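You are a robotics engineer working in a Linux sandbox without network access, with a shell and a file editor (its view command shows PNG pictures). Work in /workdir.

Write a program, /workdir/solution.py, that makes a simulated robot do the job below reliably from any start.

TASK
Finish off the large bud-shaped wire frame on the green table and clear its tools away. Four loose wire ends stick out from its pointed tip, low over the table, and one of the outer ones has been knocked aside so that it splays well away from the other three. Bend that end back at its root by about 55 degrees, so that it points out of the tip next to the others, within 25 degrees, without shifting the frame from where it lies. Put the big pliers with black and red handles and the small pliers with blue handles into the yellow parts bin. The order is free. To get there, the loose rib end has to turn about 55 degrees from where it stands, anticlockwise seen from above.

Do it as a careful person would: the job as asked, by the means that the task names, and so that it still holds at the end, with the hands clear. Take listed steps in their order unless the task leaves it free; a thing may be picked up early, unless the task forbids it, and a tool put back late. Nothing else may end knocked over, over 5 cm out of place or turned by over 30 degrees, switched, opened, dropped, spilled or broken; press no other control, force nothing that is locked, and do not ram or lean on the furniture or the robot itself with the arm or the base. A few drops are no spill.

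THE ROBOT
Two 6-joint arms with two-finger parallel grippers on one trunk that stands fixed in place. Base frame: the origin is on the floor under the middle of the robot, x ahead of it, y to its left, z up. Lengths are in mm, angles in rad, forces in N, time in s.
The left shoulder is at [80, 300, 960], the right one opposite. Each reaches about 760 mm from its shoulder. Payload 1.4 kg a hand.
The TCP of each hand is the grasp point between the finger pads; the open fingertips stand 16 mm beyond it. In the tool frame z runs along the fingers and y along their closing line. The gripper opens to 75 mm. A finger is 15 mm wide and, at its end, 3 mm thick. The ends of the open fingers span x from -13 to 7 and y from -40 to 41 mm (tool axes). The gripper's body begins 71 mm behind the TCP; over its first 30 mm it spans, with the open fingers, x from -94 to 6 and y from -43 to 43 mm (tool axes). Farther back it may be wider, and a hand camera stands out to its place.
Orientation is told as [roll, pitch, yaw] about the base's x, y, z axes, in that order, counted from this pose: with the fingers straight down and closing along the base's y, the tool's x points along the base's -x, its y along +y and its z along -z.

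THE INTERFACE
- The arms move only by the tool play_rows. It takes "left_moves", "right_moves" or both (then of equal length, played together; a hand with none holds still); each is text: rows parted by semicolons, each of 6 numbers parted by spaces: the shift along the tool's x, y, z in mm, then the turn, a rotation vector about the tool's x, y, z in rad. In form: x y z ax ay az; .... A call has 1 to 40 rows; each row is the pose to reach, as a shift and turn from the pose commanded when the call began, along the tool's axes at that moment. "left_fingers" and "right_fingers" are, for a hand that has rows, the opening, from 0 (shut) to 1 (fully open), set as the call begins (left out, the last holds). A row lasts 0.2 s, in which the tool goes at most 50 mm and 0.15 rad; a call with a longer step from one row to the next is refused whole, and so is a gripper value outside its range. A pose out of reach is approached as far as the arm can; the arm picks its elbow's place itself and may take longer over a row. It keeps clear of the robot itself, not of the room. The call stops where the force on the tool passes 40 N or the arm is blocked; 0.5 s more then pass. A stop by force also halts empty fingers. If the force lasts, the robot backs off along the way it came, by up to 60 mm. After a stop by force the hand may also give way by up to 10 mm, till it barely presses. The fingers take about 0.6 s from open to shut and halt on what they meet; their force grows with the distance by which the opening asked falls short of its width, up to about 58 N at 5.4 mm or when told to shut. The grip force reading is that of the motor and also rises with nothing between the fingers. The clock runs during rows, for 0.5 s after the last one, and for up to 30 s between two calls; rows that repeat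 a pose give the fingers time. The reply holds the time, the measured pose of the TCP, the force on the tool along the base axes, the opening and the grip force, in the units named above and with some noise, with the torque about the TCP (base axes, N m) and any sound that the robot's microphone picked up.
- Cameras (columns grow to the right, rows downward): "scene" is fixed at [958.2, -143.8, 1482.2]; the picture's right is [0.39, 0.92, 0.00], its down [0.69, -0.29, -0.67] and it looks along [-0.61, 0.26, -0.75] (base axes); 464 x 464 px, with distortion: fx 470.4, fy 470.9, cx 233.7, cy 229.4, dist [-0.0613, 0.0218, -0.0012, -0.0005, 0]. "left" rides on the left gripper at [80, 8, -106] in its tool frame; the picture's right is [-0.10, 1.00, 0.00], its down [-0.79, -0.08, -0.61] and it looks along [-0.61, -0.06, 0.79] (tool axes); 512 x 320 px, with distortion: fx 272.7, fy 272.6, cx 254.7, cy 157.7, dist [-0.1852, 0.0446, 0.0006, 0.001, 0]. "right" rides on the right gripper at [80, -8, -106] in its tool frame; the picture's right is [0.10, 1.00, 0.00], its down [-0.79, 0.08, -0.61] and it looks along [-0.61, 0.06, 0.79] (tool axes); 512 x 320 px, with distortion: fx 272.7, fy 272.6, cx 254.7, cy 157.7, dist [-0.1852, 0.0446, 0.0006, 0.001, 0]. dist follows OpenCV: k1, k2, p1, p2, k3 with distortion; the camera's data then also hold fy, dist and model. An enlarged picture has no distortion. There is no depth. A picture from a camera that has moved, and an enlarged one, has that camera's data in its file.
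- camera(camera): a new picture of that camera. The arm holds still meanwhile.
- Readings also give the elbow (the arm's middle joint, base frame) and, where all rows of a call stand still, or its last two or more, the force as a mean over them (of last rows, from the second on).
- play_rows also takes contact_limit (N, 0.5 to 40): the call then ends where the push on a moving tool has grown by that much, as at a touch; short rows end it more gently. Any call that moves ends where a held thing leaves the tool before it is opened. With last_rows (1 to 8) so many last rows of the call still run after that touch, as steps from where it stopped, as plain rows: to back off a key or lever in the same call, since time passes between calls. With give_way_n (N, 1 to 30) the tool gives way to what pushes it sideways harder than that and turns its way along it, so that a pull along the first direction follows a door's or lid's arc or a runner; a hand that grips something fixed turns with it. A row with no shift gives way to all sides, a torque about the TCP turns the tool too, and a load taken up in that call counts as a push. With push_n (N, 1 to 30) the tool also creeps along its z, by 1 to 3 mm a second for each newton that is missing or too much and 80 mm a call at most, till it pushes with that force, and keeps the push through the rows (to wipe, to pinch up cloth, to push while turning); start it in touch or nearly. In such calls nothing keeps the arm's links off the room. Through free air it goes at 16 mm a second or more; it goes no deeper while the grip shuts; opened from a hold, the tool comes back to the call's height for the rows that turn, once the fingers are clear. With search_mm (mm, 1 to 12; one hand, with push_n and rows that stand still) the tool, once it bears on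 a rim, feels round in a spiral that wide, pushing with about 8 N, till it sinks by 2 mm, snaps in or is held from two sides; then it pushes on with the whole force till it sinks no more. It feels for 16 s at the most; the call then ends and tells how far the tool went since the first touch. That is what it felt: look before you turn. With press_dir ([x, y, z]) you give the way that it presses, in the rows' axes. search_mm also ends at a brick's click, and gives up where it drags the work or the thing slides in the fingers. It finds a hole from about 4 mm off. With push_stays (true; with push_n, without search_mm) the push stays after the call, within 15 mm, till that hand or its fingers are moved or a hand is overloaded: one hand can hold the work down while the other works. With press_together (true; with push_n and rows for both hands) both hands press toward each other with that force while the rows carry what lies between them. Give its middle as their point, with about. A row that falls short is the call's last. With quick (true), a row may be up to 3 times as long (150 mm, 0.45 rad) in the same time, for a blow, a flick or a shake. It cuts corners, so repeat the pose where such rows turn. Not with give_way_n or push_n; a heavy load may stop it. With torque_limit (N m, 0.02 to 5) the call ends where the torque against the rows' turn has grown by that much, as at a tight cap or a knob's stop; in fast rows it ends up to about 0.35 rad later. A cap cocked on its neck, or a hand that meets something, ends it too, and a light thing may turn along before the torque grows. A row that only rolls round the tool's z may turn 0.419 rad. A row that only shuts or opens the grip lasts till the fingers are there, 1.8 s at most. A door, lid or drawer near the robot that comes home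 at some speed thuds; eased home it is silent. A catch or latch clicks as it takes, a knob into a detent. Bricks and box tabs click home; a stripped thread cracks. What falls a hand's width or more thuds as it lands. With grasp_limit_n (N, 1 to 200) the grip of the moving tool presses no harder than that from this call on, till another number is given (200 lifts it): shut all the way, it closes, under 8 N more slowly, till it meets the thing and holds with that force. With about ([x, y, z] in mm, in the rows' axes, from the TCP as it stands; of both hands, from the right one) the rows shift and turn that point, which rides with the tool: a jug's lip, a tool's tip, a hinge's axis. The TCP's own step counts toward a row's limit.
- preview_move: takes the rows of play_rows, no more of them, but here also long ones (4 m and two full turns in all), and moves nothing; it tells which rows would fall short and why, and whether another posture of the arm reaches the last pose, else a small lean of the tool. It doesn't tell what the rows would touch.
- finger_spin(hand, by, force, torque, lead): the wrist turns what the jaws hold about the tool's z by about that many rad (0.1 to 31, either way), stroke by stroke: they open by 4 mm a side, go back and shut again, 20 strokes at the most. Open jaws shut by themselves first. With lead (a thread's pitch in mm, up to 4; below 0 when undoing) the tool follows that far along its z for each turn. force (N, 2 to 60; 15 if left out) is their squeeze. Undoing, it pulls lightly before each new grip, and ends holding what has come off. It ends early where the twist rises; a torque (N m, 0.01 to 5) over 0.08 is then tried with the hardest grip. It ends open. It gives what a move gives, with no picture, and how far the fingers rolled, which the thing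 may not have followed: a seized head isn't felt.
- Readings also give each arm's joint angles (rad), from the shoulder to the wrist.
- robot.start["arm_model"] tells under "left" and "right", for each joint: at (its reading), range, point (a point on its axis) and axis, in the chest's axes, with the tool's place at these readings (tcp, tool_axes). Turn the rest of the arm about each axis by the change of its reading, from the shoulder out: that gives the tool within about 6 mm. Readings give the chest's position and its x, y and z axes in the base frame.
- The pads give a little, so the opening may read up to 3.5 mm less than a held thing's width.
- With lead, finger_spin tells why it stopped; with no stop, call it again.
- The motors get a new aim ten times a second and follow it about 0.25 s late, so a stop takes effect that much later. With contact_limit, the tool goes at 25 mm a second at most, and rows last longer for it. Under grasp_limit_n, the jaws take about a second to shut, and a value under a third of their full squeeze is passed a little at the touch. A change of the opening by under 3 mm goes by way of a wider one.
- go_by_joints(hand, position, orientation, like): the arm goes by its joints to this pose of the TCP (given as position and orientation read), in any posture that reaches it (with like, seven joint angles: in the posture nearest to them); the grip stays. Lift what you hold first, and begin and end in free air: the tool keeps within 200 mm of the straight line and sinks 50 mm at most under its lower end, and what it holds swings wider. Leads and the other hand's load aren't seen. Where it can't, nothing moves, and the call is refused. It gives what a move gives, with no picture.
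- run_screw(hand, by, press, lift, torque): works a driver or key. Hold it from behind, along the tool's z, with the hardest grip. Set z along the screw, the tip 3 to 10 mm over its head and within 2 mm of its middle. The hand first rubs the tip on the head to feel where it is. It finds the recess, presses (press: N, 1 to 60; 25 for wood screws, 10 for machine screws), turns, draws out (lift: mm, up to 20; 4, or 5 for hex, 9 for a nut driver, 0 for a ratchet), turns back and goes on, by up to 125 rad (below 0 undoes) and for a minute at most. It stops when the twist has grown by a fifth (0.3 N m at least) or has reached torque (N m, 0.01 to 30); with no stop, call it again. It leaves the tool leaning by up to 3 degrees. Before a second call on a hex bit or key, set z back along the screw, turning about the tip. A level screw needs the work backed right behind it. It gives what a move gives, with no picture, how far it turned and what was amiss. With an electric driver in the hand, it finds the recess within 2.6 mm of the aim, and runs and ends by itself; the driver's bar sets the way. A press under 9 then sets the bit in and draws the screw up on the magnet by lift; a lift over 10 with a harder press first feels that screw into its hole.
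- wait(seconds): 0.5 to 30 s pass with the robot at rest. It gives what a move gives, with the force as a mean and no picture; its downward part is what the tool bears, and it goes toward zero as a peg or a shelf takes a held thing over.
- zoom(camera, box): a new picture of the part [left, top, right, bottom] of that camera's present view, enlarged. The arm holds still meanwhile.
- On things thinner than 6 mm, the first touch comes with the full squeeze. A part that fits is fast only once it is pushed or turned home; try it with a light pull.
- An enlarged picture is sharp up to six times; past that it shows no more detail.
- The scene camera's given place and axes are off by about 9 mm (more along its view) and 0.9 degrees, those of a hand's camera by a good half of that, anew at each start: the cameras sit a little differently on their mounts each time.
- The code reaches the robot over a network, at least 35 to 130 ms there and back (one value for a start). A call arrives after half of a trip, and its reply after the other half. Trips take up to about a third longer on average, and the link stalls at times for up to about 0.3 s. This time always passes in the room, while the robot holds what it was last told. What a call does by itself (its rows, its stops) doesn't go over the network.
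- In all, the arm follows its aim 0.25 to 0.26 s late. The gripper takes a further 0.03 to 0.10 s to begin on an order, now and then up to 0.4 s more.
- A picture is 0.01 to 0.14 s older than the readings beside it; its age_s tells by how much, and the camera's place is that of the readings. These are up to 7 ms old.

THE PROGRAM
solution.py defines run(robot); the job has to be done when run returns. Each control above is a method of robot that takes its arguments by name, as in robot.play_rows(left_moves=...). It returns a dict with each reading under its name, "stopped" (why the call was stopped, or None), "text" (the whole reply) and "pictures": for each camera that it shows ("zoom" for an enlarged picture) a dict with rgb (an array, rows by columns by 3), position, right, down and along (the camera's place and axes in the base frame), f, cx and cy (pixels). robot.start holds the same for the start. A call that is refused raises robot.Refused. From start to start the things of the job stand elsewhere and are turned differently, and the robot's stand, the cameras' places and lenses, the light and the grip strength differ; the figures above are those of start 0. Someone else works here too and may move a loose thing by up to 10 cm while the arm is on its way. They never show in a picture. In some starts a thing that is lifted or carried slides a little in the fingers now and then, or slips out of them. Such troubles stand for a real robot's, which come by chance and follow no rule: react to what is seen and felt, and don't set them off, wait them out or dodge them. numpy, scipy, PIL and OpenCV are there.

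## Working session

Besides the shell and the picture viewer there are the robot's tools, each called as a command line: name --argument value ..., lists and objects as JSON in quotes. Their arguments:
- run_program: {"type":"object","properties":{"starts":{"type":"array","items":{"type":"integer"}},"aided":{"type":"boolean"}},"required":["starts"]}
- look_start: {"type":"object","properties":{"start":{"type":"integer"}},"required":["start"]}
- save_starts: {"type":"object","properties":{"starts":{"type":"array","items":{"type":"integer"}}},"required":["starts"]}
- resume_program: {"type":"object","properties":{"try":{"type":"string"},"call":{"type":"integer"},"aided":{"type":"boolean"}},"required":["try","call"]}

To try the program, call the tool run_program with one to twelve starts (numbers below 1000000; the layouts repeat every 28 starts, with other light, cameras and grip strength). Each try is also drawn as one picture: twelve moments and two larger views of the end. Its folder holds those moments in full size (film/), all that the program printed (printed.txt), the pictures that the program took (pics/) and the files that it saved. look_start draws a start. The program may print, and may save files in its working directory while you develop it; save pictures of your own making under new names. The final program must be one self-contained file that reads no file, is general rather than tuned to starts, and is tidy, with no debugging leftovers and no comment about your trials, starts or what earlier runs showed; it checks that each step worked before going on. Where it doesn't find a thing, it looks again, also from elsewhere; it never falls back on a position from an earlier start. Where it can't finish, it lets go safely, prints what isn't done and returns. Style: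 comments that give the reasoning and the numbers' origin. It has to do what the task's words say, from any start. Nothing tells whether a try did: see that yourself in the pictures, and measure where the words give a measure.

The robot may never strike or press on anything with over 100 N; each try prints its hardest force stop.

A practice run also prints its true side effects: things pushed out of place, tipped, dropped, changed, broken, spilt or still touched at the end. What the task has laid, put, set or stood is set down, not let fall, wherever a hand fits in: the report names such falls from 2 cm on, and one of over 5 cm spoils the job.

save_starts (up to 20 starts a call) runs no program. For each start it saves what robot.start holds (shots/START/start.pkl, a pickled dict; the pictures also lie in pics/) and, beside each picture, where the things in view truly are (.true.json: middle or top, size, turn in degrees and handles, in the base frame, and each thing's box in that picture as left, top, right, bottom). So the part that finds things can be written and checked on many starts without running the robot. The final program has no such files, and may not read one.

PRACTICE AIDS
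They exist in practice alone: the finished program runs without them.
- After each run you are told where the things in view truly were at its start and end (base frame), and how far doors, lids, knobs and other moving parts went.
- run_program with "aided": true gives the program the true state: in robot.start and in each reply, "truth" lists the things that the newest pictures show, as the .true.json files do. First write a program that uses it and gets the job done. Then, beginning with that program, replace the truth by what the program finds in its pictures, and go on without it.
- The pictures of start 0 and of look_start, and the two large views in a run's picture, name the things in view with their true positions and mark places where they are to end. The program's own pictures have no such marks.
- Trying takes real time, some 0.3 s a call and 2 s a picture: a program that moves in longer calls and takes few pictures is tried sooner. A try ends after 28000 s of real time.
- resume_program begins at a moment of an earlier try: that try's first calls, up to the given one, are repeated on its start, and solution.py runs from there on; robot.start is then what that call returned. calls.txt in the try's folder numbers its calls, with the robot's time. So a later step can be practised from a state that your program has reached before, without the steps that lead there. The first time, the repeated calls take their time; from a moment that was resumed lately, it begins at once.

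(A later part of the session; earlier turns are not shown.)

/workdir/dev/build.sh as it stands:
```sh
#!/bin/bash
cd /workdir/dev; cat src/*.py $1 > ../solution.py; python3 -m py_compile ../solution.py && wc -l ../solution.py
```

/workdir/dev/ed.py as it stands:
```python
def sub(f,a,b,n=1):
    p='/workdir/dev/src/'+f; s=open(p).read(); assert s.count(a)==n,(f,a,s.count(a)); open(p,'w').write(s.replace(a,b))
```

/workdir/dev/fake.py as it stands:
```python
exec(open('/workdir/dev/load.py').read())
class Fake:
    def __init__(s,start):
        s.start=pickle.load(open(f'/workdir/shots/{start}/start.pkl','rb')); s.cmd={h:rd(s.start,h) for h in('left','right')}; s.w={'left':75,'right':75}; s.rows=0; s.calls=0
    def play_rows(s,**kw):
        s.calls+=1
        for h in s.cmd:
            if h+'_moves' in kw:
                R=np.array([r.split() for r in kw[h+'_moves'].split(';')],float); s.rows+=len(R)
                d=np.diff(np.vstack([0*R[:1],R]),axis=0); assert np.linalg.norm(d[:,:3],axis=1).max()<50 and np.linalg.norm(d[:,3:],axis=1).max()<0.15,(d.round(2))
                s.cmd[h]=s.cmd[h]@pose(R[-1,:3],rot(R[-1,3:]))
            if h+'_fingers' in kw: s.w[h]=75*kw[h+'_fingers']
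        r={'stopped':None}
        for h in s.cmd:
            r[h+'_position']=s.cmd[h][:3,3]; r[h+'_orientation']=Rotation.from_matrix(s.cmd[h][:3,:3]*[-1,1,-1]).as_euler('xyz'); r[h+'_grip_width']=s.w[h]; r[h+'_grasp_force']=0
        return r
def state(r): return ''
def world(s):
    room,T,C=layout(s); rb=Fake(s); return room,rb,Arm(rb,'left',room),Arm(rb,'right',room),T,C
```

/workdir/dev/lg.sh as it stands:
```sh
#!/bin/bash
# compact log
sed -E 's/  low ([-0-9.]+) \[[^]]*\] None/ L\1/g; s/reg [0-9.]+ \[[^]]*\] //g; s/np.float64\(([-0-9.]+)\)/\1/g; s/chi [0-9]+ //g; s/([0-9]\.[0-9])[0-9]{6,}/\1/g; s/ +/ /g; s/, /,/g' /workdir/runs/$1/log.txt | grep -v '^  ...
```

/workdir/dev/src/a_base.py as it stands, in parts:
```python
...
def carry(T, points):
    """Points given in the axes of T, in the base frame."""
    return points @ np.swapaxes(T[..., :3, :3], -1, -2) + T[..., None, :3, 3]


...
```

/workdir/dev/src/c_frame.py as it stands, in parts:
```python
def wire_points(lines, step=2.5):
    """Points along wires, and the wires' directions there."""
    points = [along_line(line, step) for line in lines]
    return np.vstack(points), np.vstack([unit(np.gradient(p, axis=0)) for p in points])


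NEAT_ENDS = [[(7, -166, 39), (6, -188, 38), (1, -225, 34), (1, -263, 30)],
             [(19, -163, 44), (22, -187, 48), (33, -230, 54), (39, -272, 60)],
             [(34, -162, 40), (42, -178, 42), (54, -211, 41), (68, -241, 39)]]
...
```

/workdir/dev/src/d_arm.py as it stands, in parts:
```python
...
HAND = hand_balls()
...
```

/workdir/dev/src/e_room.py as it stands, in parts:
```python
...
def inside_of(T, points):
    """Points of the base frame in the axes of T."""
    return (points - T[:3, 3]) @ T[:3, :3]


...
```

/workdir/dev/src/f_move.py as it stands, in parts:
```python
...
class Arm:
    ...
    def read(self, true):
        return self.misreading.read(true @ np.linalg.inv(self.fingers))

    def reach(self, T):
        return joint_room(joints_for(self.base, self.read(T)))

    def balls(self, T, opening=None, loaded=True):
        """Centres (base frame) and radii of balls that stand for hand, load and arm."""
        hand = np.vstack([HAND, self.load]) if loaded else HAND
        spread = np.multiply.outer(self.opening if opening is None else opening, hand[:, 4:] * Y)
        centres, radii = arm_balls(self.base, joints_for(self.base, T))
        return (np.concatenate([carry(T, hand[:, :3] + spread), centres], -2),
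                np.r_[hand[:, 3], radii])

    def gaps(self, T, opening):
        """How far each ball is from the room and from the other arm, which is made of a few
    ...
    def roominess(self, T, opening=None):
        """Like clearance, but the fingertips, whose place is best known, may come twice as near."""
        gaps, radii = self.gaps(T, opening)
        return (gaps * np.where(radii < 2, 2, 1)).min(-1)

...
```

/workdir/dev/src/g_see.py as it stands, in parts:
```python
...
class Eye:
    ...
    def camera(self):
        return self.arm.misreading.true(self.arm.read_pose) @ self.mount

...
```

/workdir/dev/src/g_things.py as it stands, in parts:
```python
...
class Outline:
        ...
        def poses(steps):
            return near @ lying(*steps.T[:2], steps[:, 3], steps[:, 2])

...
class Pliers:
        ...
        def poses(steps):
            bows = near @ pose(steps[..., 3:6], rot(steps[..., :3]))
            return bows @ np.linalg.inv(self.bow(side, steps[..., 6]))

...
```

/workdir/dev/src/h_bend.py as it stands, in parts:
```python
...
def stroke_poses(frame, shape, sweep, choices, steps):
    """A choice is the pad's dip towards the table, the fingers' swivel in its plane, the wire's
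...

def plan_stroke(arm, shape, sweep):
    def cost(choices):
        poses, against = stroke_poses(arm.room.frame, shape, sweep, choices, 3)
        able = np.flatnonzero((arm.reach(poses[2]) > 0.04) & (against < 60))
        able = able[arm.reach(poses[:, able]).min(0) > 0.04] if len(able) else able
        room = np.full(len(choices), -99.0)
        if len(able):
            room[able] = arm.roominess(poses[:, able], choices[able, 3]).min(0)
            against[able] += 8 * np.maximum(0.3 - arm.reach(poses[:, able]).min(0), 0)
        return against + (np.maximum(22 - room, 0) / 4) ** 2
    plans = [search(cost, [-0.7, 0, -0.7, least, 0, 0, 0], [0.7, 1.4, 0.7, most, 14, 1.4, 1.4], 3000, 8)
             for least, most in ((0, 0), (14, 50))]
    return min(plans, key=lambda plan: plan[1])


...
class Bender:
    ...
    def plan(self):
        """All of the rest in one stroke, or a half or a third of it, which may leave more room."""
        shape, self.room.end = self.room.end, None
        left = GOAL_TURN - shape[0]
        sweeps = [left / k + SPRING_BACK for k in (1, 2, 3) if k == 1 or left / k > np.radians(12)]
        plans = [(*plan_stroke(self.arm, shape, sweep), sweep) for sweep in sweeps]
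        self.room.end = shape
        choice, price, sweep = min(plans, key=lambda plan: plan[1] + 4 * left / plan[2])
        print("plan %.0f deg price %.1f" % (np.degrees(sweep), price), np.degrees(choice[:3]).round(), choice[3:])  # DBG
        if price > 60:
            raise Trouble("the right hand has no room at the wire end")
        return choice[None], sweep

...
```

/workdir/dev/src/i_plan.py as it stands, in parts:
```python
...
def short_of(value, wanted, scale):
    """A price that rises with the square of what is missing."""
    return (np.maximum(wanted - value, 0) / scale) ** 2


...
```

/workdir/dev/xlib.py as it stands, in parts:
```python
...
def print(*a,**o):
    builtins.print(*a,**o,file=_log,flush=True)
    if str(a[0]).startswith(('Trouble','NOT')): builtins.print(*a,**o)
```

```bash
cd /workdir; for s in 52 48 34 38 55; do echo "== $s"; dev/lg.sh 034_start$s 200 | grep -E "MOVED|WAY|plans|Trouble|^plan |^end|placing|REST" | sed -E "s/.*(MOVED|WAY|plans|Trouble)/\1/" | grep -v "raised wire" | cut -c1-150; done; cat runs/034_start*/ends.txt | grep straight
```

```text
== 52
plans [1,81,31,212,1178,1061,1168,1061] left -1.0 [0.48,0.0,-0.88] bring_to_bin False
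placing 0.5 [-29. 4. 17.] lean 6
WAY 50 
MOVED parts bin (456.0,-190.0,782.0,180.0) (456.0,-191.0,782.0,180.0) 160.6 ['set_in_bin','descend','lower','glide']
MOVED parts bin (456.0,-191.0,782.0,180.0) (456.0,-192.0,782.0,180.0) 165.6 ['set_in_bin','descend','lower','glide']
plans [1259,19,1259,16,1114,1061,1093,1061,10,12] left -1.0 [-0.22,0.0,-0.98] carry_to [440.2 350.6]
plans [2,87,2,17,1061,1111,1061,1168] left -1.0 [0.5,0.0,-0.86] bring_to_bin False
placing 0.2 [-26. -6. 14.] lean 6
MOVED large wire frame (742.0,34.0,870.0,180.0) (743.0,34.0,870.0,180.0) 436.8 ['bend','bend','hold','grip']
plan 22 deg price 24.4 [-28. 2. -31.] [37. 1.8 0.9 0.8]
end {}
plan 22 deg price 8.4 [-26. 17. -16.] [0. 3.8 0.4 1.4]
end {'': (36.6,737,-121,756)}
plan 20 deg price 8.3 [-36. 32. 3.] [0. 2.5 0.7 0.4]
end {'': (52.9,737,-121,756),'tip': -2.0}
== 48
plans [1059,104,1076,98,0,1053,0,1083] right 1.0 [0.01,0.0,-1.0] bring_to_bin False
REST right 1.3 [1.0,0.74,1.6,0.77,0.04,-0.59] 
plans [1048,103,1068,102,0,1064,0,1090] right -1.0 [0.0,0.0,-1.0] bring_to_bin False
placing 0.4 [-22. 3. 14.] lean 2
plans [13,1288,6,1206,1061,1061,1061,1061] left 1.0 [0.46,0.0,-0.89] bring_to_bin False
plans [42,1278,8,1209,1061,1061,1061,1061] left 1.0 [0.42,0.0,-0.91] bring_to_bin False
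placing 6.0 [31. -7. 24.] lean -18
WAY 50 
MOVED large wire frame (656.0,64.0,870.0,180.0) (657.0,65.0,870.0,180.0) 462.8 ['bend','bend','hold','grip']
plan 22 deg price 21.9 [40. 49. 22.] [34.4 0.3 0.2 1.2]
MOVED large wire frame (657.0,65.0,870.0,180.0) (657.0,64.0,870.0,180.0) 489.2 ['bend','bend','stroke','go']
end {'': (13.0,651,-91,756),'middle': -7.7}
plan 24 deg price 41.3 [-32. 16. -40.] [46.9 1.6 0. 0. ]
MOVED large wire frame (657.0,64.0,870.0,180.0) (658.0,64.0,870.0,180.0) 551.1 ['bend','bend','stroke','grip']
MOVED large wire frame (658.0,64.0,870.0,180.0) (658.0,65.0,870.0,180.0) 596.7 ['bend','bend','review','go']
end {'': (33.8,653,-89,756),'tip': -1.9,'middle': -7.2}
plan 23 deg price 13.7 [-37. 33. -23.] [50. 9.8 0.2 1.2]
MOVED large wire frame (658.0,65.0,870.0,180.0) (658.0,66.0,870.0,180.0) 628.5 ['bend','bend','stroke','push']
MOVED large wire frame (658.0,66.0,870.0,180.0) (659.0,68.0,870.0,181.0) 630.0 ['bend','bend','stroke','push']
MOVED large wire frame (659.0,68.0,870.0,181.0) (659.0,69.0,870.0,182.0) 631.2 ['bend','bend','stroke','push']
MOVED large wire frame (659.0,69.0,870.0,182.0) (660.0,73.0,870.0,183.0) 635.1 ['bend','stroke','push','glide']
MOVED large wire frame (660.0,73.0,870.0,183.0) (661.0,73.0,870.0,183.0) 636.7 ['bend','stroke','push','glide']
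MOVED large wire frame (661.0,73.0,870.0,183.0) (661.0,72.0,870.0,182.0) 638.3 ['bend','stroke','push','glide']
MOVED large wire frame (661.0,72.0,870.0,182.0) (662.0,72.0,870.0,182.0) 639.9 ['bend','stroke','push','glide']
MOVED large wire frame (662.0,72.0,870.0,182.0) (662.0,69.0,870.0,180.0) 641.6 ['bend','bend','stroke','glide']
MOVED large wire frame (662.0,69.0,870.0,180.0) (662.0,68.0,870.0,180.0) 646.7 ['bend','bend','review','go']
end {'': (67.1,668,-98,759),'tip': -2.2,'middle': -6.2}
== 34
plans [0,70,3,21,1149,5,1137,29] left -1.0 [0.3,0.0,-0.95] bring_to_bin False
placing 0.5 [-27. 4. 17.] lean 2
MOVED parts bin (458.0,-140.0,782.0,180.0) (458.0,-141.0,782.0,180.0) 141.7 ['bring_to_bin','set_in_bin','descend','glide']
MOVED parts bin (458.0,-141.0,782.0,180.0) (458.0,-142.0,782.0,180.0) 150.7 ['bring_to_bin','set_in_bin','let_go','grip']
plans [0,1019,1,1088,1061,1230,1061,1178] left -1.0 [0.34,0.0,-0.94] bring_to_bin False
placing 0.0 [-27. -6. 13.] lean 9
see [1.4,1.81] spread 0.01 [ 490. -142. 740.] -90 REST right 1.0 [0.17,1.02,0.71,0.77,0.13,-1.22] shape [-0.8 -1.4 -0. ] [2.5 1.5]
MOVED large wire frame (744.0,84.0,870.0,180.0) (743.0,84.0,870.0,180.0) 336.7 ['bend','bend','hold','grip']
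plan 22 deg price 24.2 [-21. 7. -30.] [33.6 0.1 0.6 0.4]
MOVED large wire frame (743.0,84.0,870.0,180.0) (743.0,85.0,870.0,180.0) 388.5 ['bend','bend','review','go']
end {'middle': 1.8}
plan 22 deg price 10.3 [-31. 15. -10.] [29.7 0. 0.4 0.7]
MOVED large wire frame (743.0,85.0,870.0,180.0) (742.0,85.0,870.0,180.0) 442.0 ['bend','bend','review','go']
end {'': (35.6,737,-70,756),'tip': -1.9,'middle': 2.1}
plan 21 deg price 9.3 [-40. 30. 2.] [0. 3.2 0.7 0.5]
MOVED large wire frame (742.0,85.0,870.0,180.0) (742.0,86.0,870.0,181.0) 491.2 ['bend','bend','review','go']
end {'': (50.2,738,-69,756),'tip': -2.6,'middle': 2.4}
== 38
REST right 2.8 [-0.1,0.56,1.42,0.44,0.42,-1.11] bin 0.100 0.163 True [ 425. -171. 721.] -180 
plans [21,96,88,142,1204,2,1182,109] right -1.0 [-0.43,0.0,-0.9] bring_to_bin False
placing 1.1 [30. 4. 13.] lean 3
WAY 50 
MOVED parts bin (397.0,-190.0,782.0,180.0) (396.0,-192.0,782.0,181.0) 176.7 ['bring_to_bin','set_in_bin','descend','glide']
MOVED parts bin (396.0,-192.0,782.0,181.0) (396.0,-193.0,782.0,181.0) 178.2 ['bring_to_bin','set_in_bin','descend','glide']
MOVED parts bin (396.0,-193.0,782.0,181.0) (396.0,-195.0,782.0,181.0) 181.9 ['set_in_bin','descend','lower','glide']
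MOVED parts bin (396.0,-195.0,782.0,181.0) (395.0,-195.0,782.0,181.0) 183.1 ['set_in_bin','descend','lower','glide']
plans [1252,16,1241,8,1061,1061,1061,1061] left 1.0 [-0.45,0.0,-0.89] bring_to_bin False
placing 4.0 [-26. -8. 11.] lean -3
WAY 50 
placing 7.1 [-32. -10. 14.] lean -13
MOVED large wire frame (682.0,34.0,870.0,180.0) (683.0,35.0,870.0,180.0) 390.7 ['bend','bend','hold','grip']
plan 32 deg price 10.1 [ 24. 36. -20.] [40.8 6. 0.2 0.6]
MOVED large wire frame (683.0,35.0,870.0,180.0) (683.0,34.0,870.0,180.0) 419.3 ['bend','bend','stroke','go']
end {'': (27.3,677,-121,756),'middle': -3.0}
plan 29 deg price 2.1 [ 8. 26. 8.] [ 0. 10. 0.7 0.7]
MOVED large wire frame (683.0,34.0,870.0,180.0) (684.0,34.0,870.0,180.0) 506.0 ['bend','bend','stroke','push']
MOVED large wire frame (684.0,34.0,870.0,180.0) (684.0,35.0,870.0,180.0) 507.3 ['bend','bend','stroke','push']
end {'': (51.0,678,-120,756),'tip': -1.9,'middle': -3.1}
== 55
plans [7,86,111,122,1250,11,1234,209] left -1.0 [0.52,0.0,-0.85] bring_to_bin False
placing 0.0 [-26. 4. 14.] lean 2
WAY 100 
placing 0.0 [-30. 4. 13.] lean 2
plans [4,1098,100,1039,1061,1061,1061,1061] left -1.0 [-0.15,0.0,-0.99] bring_to_bin False
Trouble: the left hand was stopped: stopped in row 7 (left hand): the held thing left the tool; the commanded pose is now the measured one.
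plans [2,1090,97,1050,1061,1061,1061,1061] left -1.0 [-0.17,0.0,-0.99] bring_to_bin False
placing 1.8 [-21. -2. 20.] lean 10
Trouble: the left arm was stopped on its way: stopped in row 1 (left hand): the held thing left the tool; the commanded pose is now the measured one.
REST right 1.1 [-0.04,0.38,1.64,1.29,0.29,-0.14] bin 0.039 0.127 True [347. -69. 724.] 180 
plans [3,1090,97,1065,1061,1061,1061,1061] left -1.0 [-0.16,0.0,-0.99] bring_to_bin False
placing 1.2 [-23. -1. 18.] lean 8
WAY 50 
MOVED large wire frame (638.0,134.0,870.0,180.0) (639.0,134.0,870.0,180.0) 648.8 ['bend','bend','hold','grip']
plan 30 deg price 3.6 [33. 41. 5.] [36.3 5.8 0.5 0.4]
end {'': (23.5,632,-21,756)}
plan 33 deg price 0.4 [17. 30. 1.] [0. 9.5 0.4 0.9]
MOVED large wire frame (639.0,134.0,870.0,180.0) (638.0,134.0,870.0,180.0) 768.8 ['bend','bend','review','go']
end {'': (50.2,632,-21,756),'tip': -1.8}
straight wire end tip [634.0, 249.0, 865.0] [632.0, 252.0, 869.0]
straight wire end middle [641.0, 244.0, 856.0] [637.0, 246.0, 860.0]
straight wire end tip [572.0, 199.0, 865.0] [570.0, 202.0, 869.0]
straight wire end middle [579.0, 194.0, 856.0] [575.0, 196.0, 860.0]
straight wire end tip [546.0, 229.0, 865.0] [544.0, 232.0, 869.0]
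straight wire end middle [553.0, 224.0, 856.0] [549.0, 226.0, 860.0]
straight wire end tip [632.0, 199.0, 865.0] [630.0, 202.0, 869.0]
straight wire end middle [639.0, 194.0, 856.0] [635.0, 196.0, 860.0]
straight wire end tip [528.0, 299.0, 865.0] [526.0, 302.0, 869.0]
straight wire end middle [535.0, 294.0, 856.0] [531.0, 296.0, 860.0]
```

```bash
cd /workdir; dev/lg.sh 034_start48 220 | grep -v "^MOVED" | sed -n '/^shape\|shape/,$p' | cut -c1-200; grep -n "force" runs/034_start48/moves.txt | cut -c1-400; dev/lg.sh 034_start48 220 | head -24 | tail -19
```

```text
see [0.85,1.11,0.89] spread 0.03 [ 410. -244. 744.] -5 shape [-0.1 -0.3 -0.6] [3. 5.6]
held 6.0 16.8 [ 0. -0.7 0.3]
plan 22 deg price 21.9 [40. 49. 22.] [34.4 0.3 0.2 1.2]
shape [-0. -0.3 -0.3] [2.9 5.7 2.2 1.7]
 in [ 1.4 -0.1 2.5] {}
 [-1. -2. -5.] {}
 [ 1. -7. -6.] {}
 [ 1. -1. -5.] {}
 [-1. -1. -3.] {}
 back 6.2 5.7 back 7.5 5.7 back 5.0 5.7 back 8.4 5.7 out [-1.6 -1. -0.8]
shape [13.2 -8.5 -0.5] [6. 2.9]
end {'': (13.0,651,-91,756),'middle': -7.7}
plan 24 deg price 41.3 [-32. 16. -40.] [46.9 1.6 0. 0. ]
shape [13.1 -8.1 0.7] [5.8 3.1 2.7 0.7]
 in [ 2.1 -0.4 3.5] {'': (13.0,651,-91,756),'middle': -7.7}
 [ 5. -6. -2.] {'': (13.7,651,-91,756),'middle': -7.7}
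 [ 6. -3. -0.] {'': (22.9,651,-91,756),'middle': -7.7}
 [3. 0. 1.] {'': (31.6,652,-90,756),'middle': -7.6}
 [1. 1. 1.] {'': (33.5,652,-90,756),'tip': -1.7,'middle': -7.4}
 back 4.4 4.4 back 4.2 4.4 back 4.1 4.4 back 3.6 4.4 out [-1. -0.1 0.4]
shape [33.8 -8.7 0.8] [4.2 4.7]
end {'': (33.8,653,-89,756),'tip': -1.9,'middle': -7.2}
plan 23 deg price 13.7 [-37. 33. -23.] [50. 9.8 0.2 1.2]
shape [33.8 -8.6 1.2] [4. 4.8 4.4 1.5]
 in [2.2 0.1 2.8] {'': (33.9,653,-89,756),'tip': -1.9,'middle': -7.3}
 [ 5. -5. -0.] {'': (34.6,653,-89,756),'tip': -2.0,'middle': -7.3}
 [ 9. -9. -1.] {'': (58.2,668,-98,759),'tip': -2.2,'middle': -7.2}
 [ 9. -10. 1.] {'': (63.8,671,-97,759),'tip': -2.3,'middle': -7.1}
 [ 5. -7. 4.] {'': (67.5,672,-97,759),'tip': -2.4,'middle': -7.1}
 [ 4. -4. 4.] {'': (67.7,672,-97,759),'tip': -2.4,'middle': -7.1}
 back 35.4 12.0
 back 10.6 12.0
 back 8.1 12.0
 back 6.0 12.0
 out [ 12. -13.3 2.5]
shape [44.2 -6.1 0.9] [4.2 4. ]
end {'': (67.1,668,-98,759),'tip': -2.2,'middle': -6.2}
83:['left', 296.9, 3, [0.3958, 0.4047, 2.5676, -0.2295, -0.1392, 0.2912], [0.3958, 0.4047, 2.5676, -0.2295, -0.1392, 0.2912], [0.3976, 0.403, 2.5648, -0.2255, -0.1344, 0.2918], [0.0007, 0.007, -0.007, -0.005, -0.0011, 0.005], [-0.2, -1.5, -0.6], [-0.3, 0.8, 1.4], 'stopped in row 1 (left hand): the force on the tool passed its limit at 40 N (the readings are from after the stop); the commanded pose
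bin 0.014 0.038 False [ 408. -196. 721.] -90 bin 0.013 0.066 False [ 402. -192. 722.] -90 bin 0.019 0.098 True [ 408. -198. 720.] -90 
see [1.92] spread 0.02 [305. 81. 731.] 93 mandrel 0.008 [470. 481.] 
plans [1059,104,1076,98,0,1053,0,1083] right 1.0 [0.01,0.0,-1.0] bring_to_bin False
see [1.43] spread 0.04 [307. 81. 727.] 93 tight 0.0 False 
see [1.13,1.12] spread 0.03 [307. 80. 728.] 93 tight 0.0 False L7.2 L8.4 L7.7 L1.9
pick gone 25.1 {'comb': (298,51,728,94,3),'smal': (366,384,727,12,0),'part': (408,-221,782,-89,0)}
width 15.6 52.1
REST right 1.3 [1.0,0.74,1.6,0.77,0.04,-0.59] 
in hand [0.56,0.54,0.47,0.28] spread 0.13 [ 2.8 1.1 0.9 2.6 0.6 -3.3] 15.5 {'comb': (305,53,774,101,1),'smal': (366,384,727,12,0),'part': (408,-221,782,-89,0)}
in hand [0.54,0.53,0.39,0.29] spread 0.01 [ 0. 2.2 2.6 -0.2 1.7 2. ] 15.5 {'comb': (321,129,867,94,45),'smal': (366,384,727,12,0),'part': (408,-221,782,-89,0)}
 L7.4 L8.0 L6.7 L1.5
laid 23.5 {'comb': (296,52,728,92,1),'smal': (366,384,727,12,0),'part': (408,-221,782,-89,0)}
see [1.45] spread 0.01 [304. 80. 732.] 91 
plans [1048,103,1068,102,0,1064,0,1090] right -1.0 [0.0,0.0,-1.0] bring_to_bin False
see [1.75] spread 0.00 [304. 82. 729.] 91 tight 0.0 False 
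see [1.17,1.17] spread 0.00 [303. 84. 729.] 91 tight 0.0 False L8.2 L6.8 L8.6 L1.4
pick gone 24.9 {'comb': (295,52,728,92,7),'smal': (366,384,727,12,0),'part': (408,-221,782,-89,0)}
width 15.9 52.4
in hand [0.63,0.54,0.43,0.44] spread 0.12 [ 0.3 -4.5 -3.5 2.7 -1.1 -5.1] 15.8 {'comb': (300,54,773,91,4),'smal': (366,384,727,12,0),'part': (408,-221,782,-89,0)}
```

View /workdir/runs/034_start48/film.png

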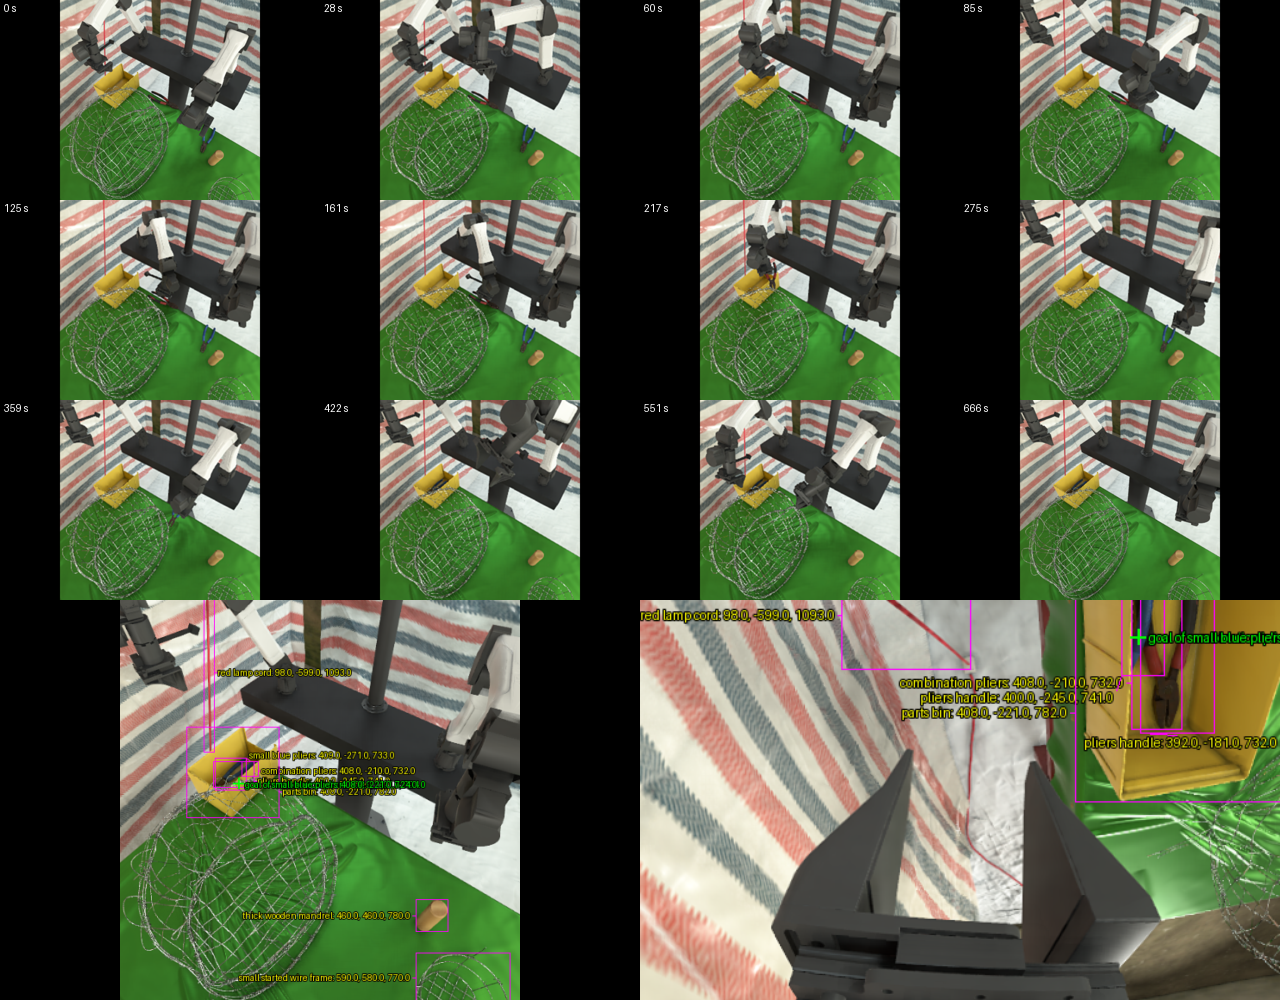

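```bash
cd /workdir; dev/lg.sh 034_start48 220 | grep -v "^MOVED" | sed -n '25,48p' | cut -c1-170; ls runs/034_start48/pics | grep -E "(right|left).png" | tr '\n' ' '; cat > dev/t_h.py <<'E'
exec(open('/workdir/dev/fake.py').read())
room,rb,L,R,T,C=world(20)
for p in room.pliers: p.pose=None
room.end=None
ch=np.array([[*np.radians([-37,33,-23]),50,9.8,.2,1.2]]); sh=np.radians([33.8,-8.6,1.2])
P,ag=stroke_poses(room.frame,sh,np.radians(23),ch,3); print(ag,R.roominess(P,ch[:,3]).ravel())
pts=carry(room.frame,wire_points(NEAT_ENDS)[0])
for T in P[:,0]:
    x,y,z=inside_of(T,pts).T; y=np.abs(y)-25
    print(np.max([x-6,z-16,(z-26-x)*.7,-y,y-6+.21*z],0).min())
E
python3 dev/t_h.py
```

```text
placing 0.4 [-22. 3. 14.] lean 2
in hand [0.68,0.66,0.49,0.47] spread 0.10 [ 0.1 -0.1 -2.6 -0.8 -1.5 2.6] 15.8 {'comb': (382,-198,880,7,5),'smal': (366,384,727,12,0),'part': (408,-221,782,-89,0)}
bin 0.018 [ 405. -198. 720.] hover [ 0.5 -4.4 -2.3 -1.7 2.6 -7.8] believed [-21.1 -21.1 162.7]
 d [ 1 1 -2] d [4 0 2] d [-2 0 2] d [-1 -1 2] d [0 0 2] d [0 0 2] d [1 0 3] L8.7 L8.6 L9.2 L5.5 L1.3
above the floor [1.6 1.2 0.1] {'comb': (405,-196,733,5,2),'smal': (366,384,727,12,0),'part': (408,-221,782,-89,0)}
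see [1.63,1.93] spread 0.09 [ 408. -172. 731.] 3 
see [1.82] spread 0.13 [385. 408. 714.] 8 mandrel 0.062 [468. 477.] 
plans [13,1288,6,1206,1061,1061,1061,1061] left 1.0 [0.46,0.0,-0.89] bring_to_bin False
see [1.63] spread 0.10 [373. 407. 728.] 6 tight 0.9 False 
see [1.48] spread 0.10 [374. 407. 728.] 7 tight 0.9 False L6.7 L9.0 L7.6 L4.5 L0.5
pick gone 28.4 {'': (0.0,650,-91,756),'comb': (405,-196,732,5,0),'smal': (366,384,727,12,0),'part': (408,-221,782,-89,0)}
width 20.7 0.1
see [1.6] spread 0.13 [372. 412. 731.] 10 
plans [42,1278,8,1209,1061,1061,1061,1061] left 1.0 [0.42,0.0,-0.91] bring_to_bin False
see [1.7] spread 0.11 [371. 412. 734.] 10 tight 1.6 False 
see [1.52] spread 0.13 [374. 410. 729.] 9 tight 1.6 False L7.4 L8.4 L8.8 L4.3 L0.5
pick gone 29.3 {'comb': (405,-196,732,5,0),'smal': (368,387,727,15,0),'part': (408,-221,782,-89,0)}
width 12.3 51.8
in hand [0.99,1.01,0.94,0.45] spread 0.08 [-8.6 4.2 -1.6 -6.7 -1.2 -0.6] 12.2 {'comb': (405,-196,732,5,0),'smal': (355,383,770,17,1),'part': (408,-221,782,-89,0)}
placing 6.0 [31. -7. 24.] lean -18
WAY 50 
in hand [1.21,1.16,0.9,0.55] spread 0.11 [-7.2 -0.7 1.2 0.3 0.9 -1.3] 12.2 {'comb': (405,-196,732,5,0),'smal': (384,-247,884,5,14),'part': (408,-221,782,-89,0)}
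bin 0.054 [ 409. -204. 731.] hover [-0.2 3.9 -4. -1.8 -6.6 11.2] believed [ 21.4 -28. 161.5]
 d [ 1 -4 10] d [ 7 -4 -7] d [-3 5 -7] d [-1 1 0] d [-1 1 -2] d [ 0 1 -2] d [ 1 1 -2] L10.1 L7.9 L5.8 L0.5
000_left.png 000_right.png 035_right.png 041_right.png 048_left.png 056_left.png 068_right.png 071_right.png 079_right.png 086_right.png 087_right.png 091_right.png 092_right.png 100_right.png 105_right.png 112_right.png 115_right.png 122_right.png 128_right.png 129_right.png 134_right.png 135_right.png 152_right.png 157_right.png 164_left.png 173_left.png 178_left.png 186_left.png 191_left.png 198_left.png 201_left.png 209_left.png 214_left.png 215_left.png 224_left.png 225_left.png 243_left.png 248_left.png 289_right.png 291_right.png 293_right.png 295_right.png 297_right.png 311_right.png 328_right.png 330_right.png 332_right.png 334_right.png 336_right.png 352_right.png 365_right.png 367_right.png 369_right.png 371_right.png 373_right.png 375_right.png 389_right.png [5.77] [16.49 17.05 10.97 13.14 10.81 10.71]
21.655722991943385
11.341604096278191
3.50108003883183
5.899519502587456
3.492578612230801
6.190842582861608
```

```bash
cd /workdir/dev; python3 - <<'E'
from ed import sub
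sub('h_bend.py','''def plan_stroke(arm, shape, sweep):
''','''def from_neat_ends(frame, poses, gap):
    """How near the fingers come to the other ends, which could slip between HAND's balls."""
    ends = carry(frame, wire_points(NEAT_ENDS, 5)[0])
    x, y, z = np.moveaxis(carry(np.linalg.inv(poses), ends), -1, 0)
    y = np.abs(y) - gap[:, None] / 2
    return np.max([x - 6, z - 16, 0.7 * (z - 26 - x), -y, y - 6 + 0.21 * z], 0).min((0, 2))


def plan_stroke(arm, shape, sweep):
''')
sub('h_bend.py','''            against[able] += 8 * np.maximum(0.3 - arm.reach(poses[:, able]).min(0), 0)
''','''            against[able] += 8 * np.maximum(0.3 - arm.reach(poses[:, able]).min(0), 0)
            against[able] += short_of(from_neat_ends(arm.room.frame, poses[:, able], choices[able, 3]), 13, 1.5)
''')
E
cat > t_bb.py <<'E'
exec(open('/workdir/dev/fake.py').read())
for s in map(int,sys.argv[1:]):
    room,rb,L,R,T,C=world(s)
    for p in room.pliers: p.pose=None
    room.end=None
    for a,d,sw in (0,0,57),(0,0,30),(0,0,22),(13,-8,24),(17,0,22),(27,-2,30),(34,-8,23),(34,-8,14),(36,0,21):
        sh=np.radians([a,d,0]); c,pr=plan_stroke(R,sh,np.radians(sw)); c=c[None]
        P,ag=stroke_poses(room.frame,sh,np.radians(sw),c,3); gaps,rad=R.gaps(P[:,0],c[0,3])
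        print('%2d %2d%+d+%d: %5.1f'%(s,a,d,sw,pr),np.degrees(c[0,:3]).round(),c[0,3:5].round(),'ag %.1f fing %.0f rest %.0f neat %.0f'%(ag[0],gaps[:,rad<2].min(),gaps[:,rad>2].min(),from_neat_ends(room.frame,P,c[:,3])[0]),flush=True)
E
(OMP_NUM_THREADS=1 timeout 560 python3 t_bb.py 20 24 > /tmp/b1.txt 2>&1 &) ; OMP_NUM_THREADS=1 timeout 560 python3 t_bb.py 9 1 0 > /tmp/b2.txt 2>&1; sleep 2; cat /tmp/b1.txt /tmp/b2.txt
```

```text
20  0+0+57:  61.8 [28. 28.  1.] [0. 8.] ag 2.6 fing -0 rest -9 neat 15
20  0+0+30:  17.8 [40. 43. 22.] [33.  2.] ag 10.1 fing 7 rest 12 neat 35
20  0+0+22:  13.2 [34. 48. 16.] [40.  1.] ag 6.7 fing 7 rest 14 neat 38
20 13-8+24:  24.7 [35. 43. 28.] [0. 3.] ag 9.1 fing 18 rest 7 neat 29
20 17+0+22:  19.7 [33. 34. 25.] [0. 1.] ag 8.4 fing 19 rest 9 neat 32
20 27-2+30:  31.3 [-30.  26. -30.] [ 0. 10.] ag 7.6 fing 7 rest 3 neat 31
20 34-8+23:  22.2 [-26.  37. -30.] [0. 4.] ag 6.5 fing 11 rest 7 neat 33
20 34-8+14:   9.5 [-27.  34. -28.] [27.  4.] ag 7.3 fing 9 rest 17 neat 12
20 36+0+21:  13.2 [-29.  27. -25.] [ 0. 11.] ag 4.1 fing 9 rest 11 neat 31
24  0+0+57:  49.9 [-14.  15. -11.] [0. 0.] ag 6.7 fing -2 rest -4 neat 22
24  0+0+30:  24.9 [-14.  12. -31.] [0. 1.] ag 8.7 fing 3 rest 6 neat 49
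24  0+0+22:  20.1 [ -2.  15. -26.] [32.  3.] ag 4.5 fing 3 rest 6 neat 25
24 13-8+24:  13.1 [-24.  23. -19.] [28.  0.] ag 6.2 fing 6 rest 12 neat 19
24 17+0+22:   7.5 [-26.  16. -16.] [0. 1.] ag 5.0 fing 8 rest 16 neat 40
24 27-2+30:  10.4 [-29.  29.  -1.] [0. 1.] ag 4.2 fing 7 rest 13 neat 23
24 34-8+23:   9.5 [-33.  38.  -3.] [0. 2.] ag 4.3 fing 7 rest 14 neat 26
24 34-8+14:   5.4 [-31.  35.  -8.] [0. 4.] ag 3.0 fing 8 rest 16 neat 34
24 36+0+21:   7.2 [-35.  31.   1.] [0. 2.] ag 4.3 fing 8 rest 17 neat 23
 9  0+0+57:  46.7 [11. 25. -7.] [0. 0.] ag 5.5 fing -1 rest -4 neat 20
 9  0+0+30:  16.6 [ 23.  35. -25.] [0. 4.] ag 5.4 fing 4 rest 9 neat 42
 9  0+0+22:  12.2 [ 27.  39. -19.] [30.  7.] ag 2.9 fing 5 rest 10 neat 21
 9 13-8+24:   7.5 [14. 39.  0.] [24.  7.] ag 0.7 fing 7 rest 12 neat 18
 9 17+0+22:   6.0 [10. 28.  3.] [33.  2.] ag 2.8 fing 11 rest 15 neat 17
 9 27-2+30:  20.3 [ 9. 25. 17.] [0. 0.] ag 5.2 fing 20 rest 6 neat 19
 9 34-8+23:  18.6 [ 1. 36. 22.] [0. 0.] ag 5.3 fing 13 rest 7 neat 20
 9 34-8+14:   8.4 [ 5. 34. 17.] [0. 0.] ag 4.2 fing 19 rest 14 neat 27
 9 36+0+21:  21.2 [ 7. 22. 22.] [0. 0.] ag 5.2 fing 23 rest 6 neat 20
 1  0+0+57:  13.8 [28.  3. 17.] [40.  8.] ag 8.0 fing 6 rest 13 neat 12
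 1  0+0+30:   3.5 [26. 23.  9.] [50.  7.] ag 1.9 fing 9 rest 17 neat 34
 1  0+0+22:   2.7 [28. 25.  8.] [49.  8.] ag 1.4 fing 9 rest 17 neat 41
 1 13-8+24:   0.4 [14. 27.  7.] [30.  9.] ag 0.3 fing 11 rest 21 neat 20
 1 17+0+22:   0.2 [18. 17.  0.] [ 0. 10.] ag 0.2 fing 12 rest 22 neat 30
 1 27-2+30:   2.7 [15. 13. 22.] [0. 9.] ag 2.6 fing 19 rest 20 neat 17
 1 34-8+23:   3.4 [11. 20. 29.] [0. 9.] ag 3.0 fing 21 rest 20 neat 18
 1 34-8+14:   0.8 [10. 23. 21.] [0. 9.] ag 0.8 fing 24 rest 21 neat 25
 1 36+0+21:   2.4 [13. 11. 26.] [0. 9.] ag 2.3 fing 19 rest 20 neat 18
 0  0+0+57:  29.1 [ 12.  26. -17.] [0. 7.] ag 5.1 fing 2 rest 3 neat 19
 0  0+0+30:  10.3 [ 20.  33. -25.] [33.  7.] ag 5.0 fing 7 rest 13 neat 15
 0  0+0+22:   9.3 [ 22.  35. -31.] [33.  6.] ag 6.1 fing 7 rest 15 neat 21
 0 13-8+24:   4.9 [ 12.  37. -12.] [27.  8.] ag 1.3 fing 7 rest 15 neat 13
 0 17+0+22:   1.5 [  7.  27. -10.] [27.  8.] ag 0.8 fing 10 rest 19 neat 13
 0 27-2+30:   3.6 [ 7. 28.  2.] [ 0. 10.] ag 0.1 fing 13 rest 16 neat 18
 0 34-8+23:   2.1 [ 6. 34.  9.] [ 0. 10.] ag 0.2 fing 16 rest 17 neat 18
 0 34-8+14:   0.6 [ 6. 35.  2.] [0. 9.] ag 0.1 fing 17 rest 19 neat 26
 0 36+0+21:   0.5 [ 7. 24.  9.] [ 0. 10.] ag 0.2 fing 20 rest 20 neat 18
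```

```bash
cd /workdir/dev; python3 - <<'E'
from ed import sub
sub('h_bend.py','left / k > np.radians(12)','left / k > np.radians(8)')
E
cat x12.py; ./lg.sh 029_start27 200 | head -24; head -70 ../runs/029_start27/calls.txt | tail -36 | tr '\n' ';'
```

```text
def run(robot):
    import builtins
    def show(r): builtins.print(r['time_s'],*(r.get(k) for k in('left_joint angles','left_position','left_orientation','left_ft_force','left_ft_torque')))
    show(robot.start)
    for k in range(3):
        robot.camera(camera='left')
        show(robot.wait(seconds=0.5))
scene share 0.46
bin 0.072 0.104 mandrel 0.606 [149. 704.] mandrel 0.055 [476. 514.] 
survey [658. 127.] [([371.0,-91.0],179),([476.0,514.0],15),([389.0,187.0],-115),([398.0,476.0],-7)]
fingers [-3. -0.6 -5.3] 0.7
fingers [-7.9 1.5 1.6] 0.71
bin 0.030 0.144 
see [1.85] spread 0.03 [388. 189. 729.] -114 mandrel 0.052 [476. 525.] 
plans [0,2,98,108,1247,54,1231,208] left [-1.0,0.0,0.02] False
see [1.57] spread 0.02 [376. 185. 731.] -114 
see [0.28,1.55] spread 0.00 [439. 207. 728.] -153 
see [1.64] spread 0.01 [439. 205. 724.] -154 
plans [1068,132,1046,158,1166,1061,1183,1061,138,179] left [-1.0,1.0,-0.57] False
Trouble: no hand has room to move the big pliers.
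scene share 0.44
bin 0.047 0.077 mandrel 0.626 [166. 679.] 
survey [658. 127.] [([370.0,-92.0],179),([476.0,525.0],-46),([453.0,213.0],-154),([397.0,471.0],-8)]
bin 0.030 0.137 
see [1.73] spread 0.02 [448. 212. 732.] -153 mandrel 0.066 [472. 523.] 
plans [1072,129,1053,163,1175,1061,1189,1061,134,164] left [-1.0,1.0,-0.56] False
Trouble: no hand has room to move the big pliers.
scene share 0.44
bin 0.049 0.111 mandrel 0.603 [203. 686.] 
survey [657. 127.] [([371.0,-93.0],179),([472.0,523.0],-32),([453.0,213.0],-154),([399.0,463.0],-8)]
bin 0.080 0.161 
35 70.3 s play_rows;36 71.4 s wait;37 71.5 s zoom;38 73.0 s wait;39 73.1 s camera;40 83.5 s play_rows;41 88.2 s play_rows;42 89.2 s play_rows;43 90.3 s wait;44 90.3 s camera;45 93.8 s play_rows;46 94.8 s wait;47 94.9 s camera;48 101.1 s play_rows;49 102.2 s wait;50 102.3 s camera;51 126.2 s play_rows;52 130.4 s play_rows;53 130.4 s camera;54 131.8 s zoom;55 147.8 s play_rows;56 148.9 s wait;57 148.9 s zoom;58 152.7 s play_rows;59 153.8 s wait;60 153.8 s zoom;61 157.0 s play_rows;62 159.6 s play_rows;63 160.7 s wait;64 160.7 s zoom;65 164.0 s play_rows;66 165.1 s wait;67 165.2 s zoom;68 168.9 s play_rows;69 171.6 s play_rows;70 172.7 s wait;
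```

```bash
cd /workdir/dev; cat > x13.py <<'E'
STEPS=slice(0,1)
_run=run
def run(robot):
    robot.start['pictures']={n:robot.camera(camera=n)['pictures'][n] for n in('left','right','scene')}
    _run(robot)
E
./build.sh "xlib.py x13.py"
```

```text
2189 ../solution.py
```

resume_program --try "029_start27" --call 52 --aided true

```text
start 27: the program ran to its end; ended at 686 s after 225 calls; force stops 2, the hardest at 40 N; side effects: none; picture: runs/035_start27/film.png
truly, at the start (base frame, mm): combination pliers middle [355.0, 196.0, 728.0], turned -112.0 degrees; scrap tray top [352.0, -90.0, 724.0], turned -180.0 degrees; small blue pliers middle [373.0, 463.0, 727.0], turned -3.0 degrees; parts bin middle [352.0, -90.0, 782.0], turned -180.0 degrees; raised wire end middle middle [528.0, 192.0, 977.0], turned to 0.0 degrees (shut 0.0, open 178.0); raised wire end tip middle [547.0, 207.0, 987.0], turned to -0.0 degrees (shut 0.0, open 178.0); pliers handle middle [384.0, 199.0, 728.0], turned to 1.0 degrees (shut 0.0, open 32.0); loose rib end tip middle [639.0, -110.0, 752.0], turned to -0.0 degrees (shut 0.0, open 178.0); loose rib end tip middle [674.0, -117.0, 777.0], turned to -0.0 degrees (shut 0.0, open 178.0); loose rib end middle middle [641.0, -73.0, 756.0], turned to -0.0 degrees (shut 0.0, open 178.0); loose rib end middle middle [666.0, -75.0, 771.0], turned to -0.0 degrees (shut 0.0, open 178.0); loose rib end middle middle [686.0, -60.0, 761.0], turned to 0.0 degrees (shut 0.0, open 178.0); red lamp cord middle [98.0, -499.0, 1093.0]; pliers handle middle [365.0, 489.0, 726.0], turned to 6.0 degrees (shut 0.0, open 32.0); large wire frame middle [638.0, 134.0, 870.0], turned -180.0 degrees; thick wooden mandrel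 middle [442.0, 530.0, 780.0], turned -180.0 degrees
truly, at the end (base frame, mm): loose rib end middle [617.0, -15.0, 760.0], turned to 55.0 degrees (shut 0.0, open 178.0); combination pliers middle [337.0, -97.0, 732.0], turned 87.0 degrees; scrap tray top [352.0, -90.0, 724.0], turned -180.0 degrees; small blue pliers middle [373.0, 463.0, 727.0], turned -3.0 degrees; thick wooden mandrel middle [442.0, 530.0, 780.0], turned -180.0 degrees; raised wire end middle middle [535.0, 206.0, 977.0], turned to 0.0 degrees (shut 0.0, open 178.0); raised wire end tip middle [556.0, 220.0, 987.0], turned to -0.0 degrees (shut 0.0, open 178.0); pliers handle middle [365.0, 489.0, 726.0], turned to 6.0 degrees (shut 0.0, open 32.0); red lamp cord middle [98.0, -499.0, 1093.0]; parts bin middle [352.0, -90.0, 782.0], turned -180.0 degrees; pliers handle middle [312.0, -110.0, 732.0], turned to 0.0 degrees (shut 0.0, open 32.0); small started wire frame middle [572.0, 650.0, 770.0], turned 180.0 degrees; large wire frame middle [642.0, 140.0, 870.0], turned 176.0 degrees; loose rib end tip middle [626.0, -104.0, 752.0], turned to -0.0 degrees (shut 0.0, open 178.0)
truly, parts that move: raised wire end middle turns from 0 (shut) to 178 (open) degrees: 0 at the start, 0 to 0 on the way, 0 at the end; raised wire end tip turns from 0 (shut) to 178 (open) degrees: -0 at the start, -0 to -0 on the way, -0 at the end; pliers handle turns from 0 (shut) to 32 (open) degrees: 1 at the start, 1 to 1 on the way, 1 at the end; loose rib end tip turns from 0 (shut) to 178 (open) degrees: -0 at the start, -0 to -0 on the way, -0 at the end; loose rib end tip turns from 0 (shut) to 178 (open) degrees: -0 at the start, -0 to -0 on the way, -0 at the end; loose rib end middle turns from 0 (shut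) to 178 (open) degrees: -0 at the start, -0 to -0 on the way, -0 at the end; loose rib end middle turns from 0 (shut) to 178 (open) degrees: -0 at the start, -0 to -0 on the way, -0 at the end; loose rib end middle turns from 0 (shut) to 178 (open) degrees: 0 at the start, 0 to 0 on the way, 0 at the end
Trouble: the left hand was stopped: stopped in row 1 (left hand): the held thing left the tool; the commanded pose is now the measured one.
```

```bash
cd /workdir/dev; ./lg.sh 035_start27 220 | grep -v "MOVED raised" | sed -E "s/,'smal': \([^)]*\)//; s/,'part': \([^)]*\)//" | cut -c1-210; grep -n "force on\|left the" ../runs/035_start27/moves.txt | cut -c1-120
```

```text
scene share 0.44
bin 0.038 0.122 True [372. -92. 729.] 179 mandrel 0.616 [160. 668.] 
survey [658. 127.] [([372.0,-92.0],179),None,([454.0,213.0],-154),([396.0,473.0],-8)]
fingers [-2.9 -1. -5.4] 0.64
fingers [-7.1 1.5 0.8] 0.8
bin 0.052 0.150 True [366. -91. 722.] 179 
see [1.74] spread 0.00 [448. 214. 735.] -153 mandrel 0.050 [471. 523.] 
plans [1074,129,1052,161,1167,1061,1186,1061,134,157,120,20,148,161,21,174] left 0 [-0.54,-0.03,-0.84] drag_to [405.4 315.3]
see [1.54] spread 0.04 [449. 209. 727.] -154 tight 0.1 False 
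see [1.54] spread 0.02 [447. 213. 727.] -152 tight 0.1 False L7.5 L8.5 L6.8 L5.1 L0.3
pick gone 28.2 {'comb': (429,213,728,-152,0)}
width 29.7 52.9
MOVED large wire frame (639.0,134.0,870.0,180.0) (639.0,135.0,870.0,180.0) 273.0 ['run','stow','drag_to','glide']
 g [-2 7 2]
MOVED large wire frame (639.0,135.0,870.0,180.0) (639.0,140.0,870.0,178.0) 275.2 ['run','stow','drag_to','glide']
 g [-4 -4 -8]Trouble: the left hand was stopped: stopped in row 1 (left hand): the held thing left the tool; the commanded pose is now the measured one.
scene share 0.18
scene share 0.17
scene share 0.44
bin 0.055 0.108 True [372. -92. 728.] 179 mandrel 0.603 [212. 658.] 
survey [658. 133.] [([372.0,-92.0],179),([471.0,523.0],-38),([455.0,232.0],-159),([407.0,462.0],-9)]
bin 0.037 0.146 True [367. -90. 723.] 178 
see [1.71] spread 0.02 [452. 235. 732.] -159 mandrel 0.070 [471. 524.] 
plans [1118,127,1094,162,1141,1061,1152,1061,132,156,115,20,148,879,20,203] left 0 [-0.64,0.06,-0.76] drag_to [400.7 314.7]
see [1.05,1.06] spread 0.03 [435. 230. 734.] -158 tight 0.1 False 
see [1.0,1.0] spread 0.01 [429. 229. 733.] -158 tight 0.1 False L8.0 L7.9 L7.8 L6.0 L1.3
pick gone 30.9 {'comb': (431,235,728,-158,0)}
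width 30.7 0.0
 g [-2 3 0] g [-3 2 -1] g [-6 2 -3] g [-3 0 -2] g [-4 2 -2] g [-4 1 -2] g [-3 1 -2] g [-3 0 -2] L0.9
MOVED large wire frame (639.0,140.0,870.0,178.0) (641.0,140.0,870.0,176.0) 466.7 ['stow','drag_to','lower','glide']
 L3.1 L1.2
dragged {'comb': (436,272,729,177,2)}
MOVED large wire frame (641.0,140.0,870.0,176.0) (642.0,140.0,870.0,176.0) 469.4 ['stow','drag_to','let_go','grip']
see [0.29,1.15] spread 0.09 [454. 270. 735.] 177 mandrel 0.148 [229. 600.] 
plans [1281,120,1269,148,1061,1061,1061,1061,134,136,41,29,147,888,35,173] left 0 [-0.47,0.05,-0.88] drag_to [422.2 358. ]
see [1.47] spread 0.00 [445. 275. 739.] 175 mandrel 0.323 [ 760. -443.] tight 0.0 False 
see [1.38] spread 0.04 [453. 271. 728.] 173 tight 0.0 False L6.8 L8.4 L7.0 L5.2 L0.7
pick gone 28.1 {'comb': (438,274,728,177,0)}
width 29.5 53.1
 g [4 7 1] g [3 2 2] g [4 2 1] g [2 1 1] L3.6 L5.7 L0.9
dragged {'comb': (407,368,728,177,1)}
see [1.33] spread 0.05 [423. 365. 729.] 174 mandrel 0.058 [470. 522.] 
plans [1213,2,1241,6,1061,1061,1061,1061] left -1.0 [-0.32,0.0,-0.95] bring_to_bin False
see [1.6] spread 0.01 [427. 362. 730.] 177 mandrel 0.042 [463. 521.] tight 0.0 False 
see [1.49] spread 0.00 [426. 361. 730.] 176 mandrel 0.034 [461. 519.] tight 0.0 False L8.6 L7.8 L7.7 L3.4 L0.2
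pick gone 27.7 {'': (0.0,625,-14,756),'comb': (407,368,728,177,0)}
width 15.9 52.8
in hand [1.37,1.3,1.13,1.05] spread 0.11 [-7.2 -0. -1.5 2.8 0.2 1.4] 15.9 {'': (0.0,625,-14,756),'comb': (396,371,775,175,0)}
placing 9.9 [26. -1. 16.] lean 2
WAY 50 
in hand [1.51,1.5,1.28,1.09] spread 0.02 [-2.9 1.4 -1.9 2.6 -0.1 -0.3] 15.8 {'': (0.0,625,-14,756),'comb': (327,-54,874,88,3)}
bin 0.012 [ 368. -105. 724.] hover [ 1.1 -4.5 -0.5 -2.7 -16.3 3.2] believed [ 20.7 -41.5 155.6]
 d [-1 0 0] d [1 1 0] d [1 1 2] d [1 1 1] d [1 1 2] d [0 0 1] d [ 1 -1 4] L11.3 L12.2 L4.6 L-0.0
above the floor [-2.6 -3.4 3.8] {'': (0.0,625,-14,756),'comb': (323,-96,736,87,8)}
see [0.91,1.23] spread 0.07 [ 342. -115. 738.] 84 
32:['left', 275.9, 6, [-0.6717, 0.5912, 2.5176, -0.193, 0.5403, 1.797], [-0.6482, 0.5892, 2.5438, -0.1866, 0.5067, 1.800
54:['left', 448.4, 3, [-0.4579, 0.4264, 2.6897, -0.5327, 0.4106, -0.8024], [-0.4579, 0.4264, 2.6897, -0.5327, 0.4106, -0
68:['left', 469.4, 3, [-0.3463, 0.4124, 2.6295, -0.2441, 0.6388, -1.1887], [-0.3463, 0.4124, 2.6295, -0.2441, 0.6388, -1
```

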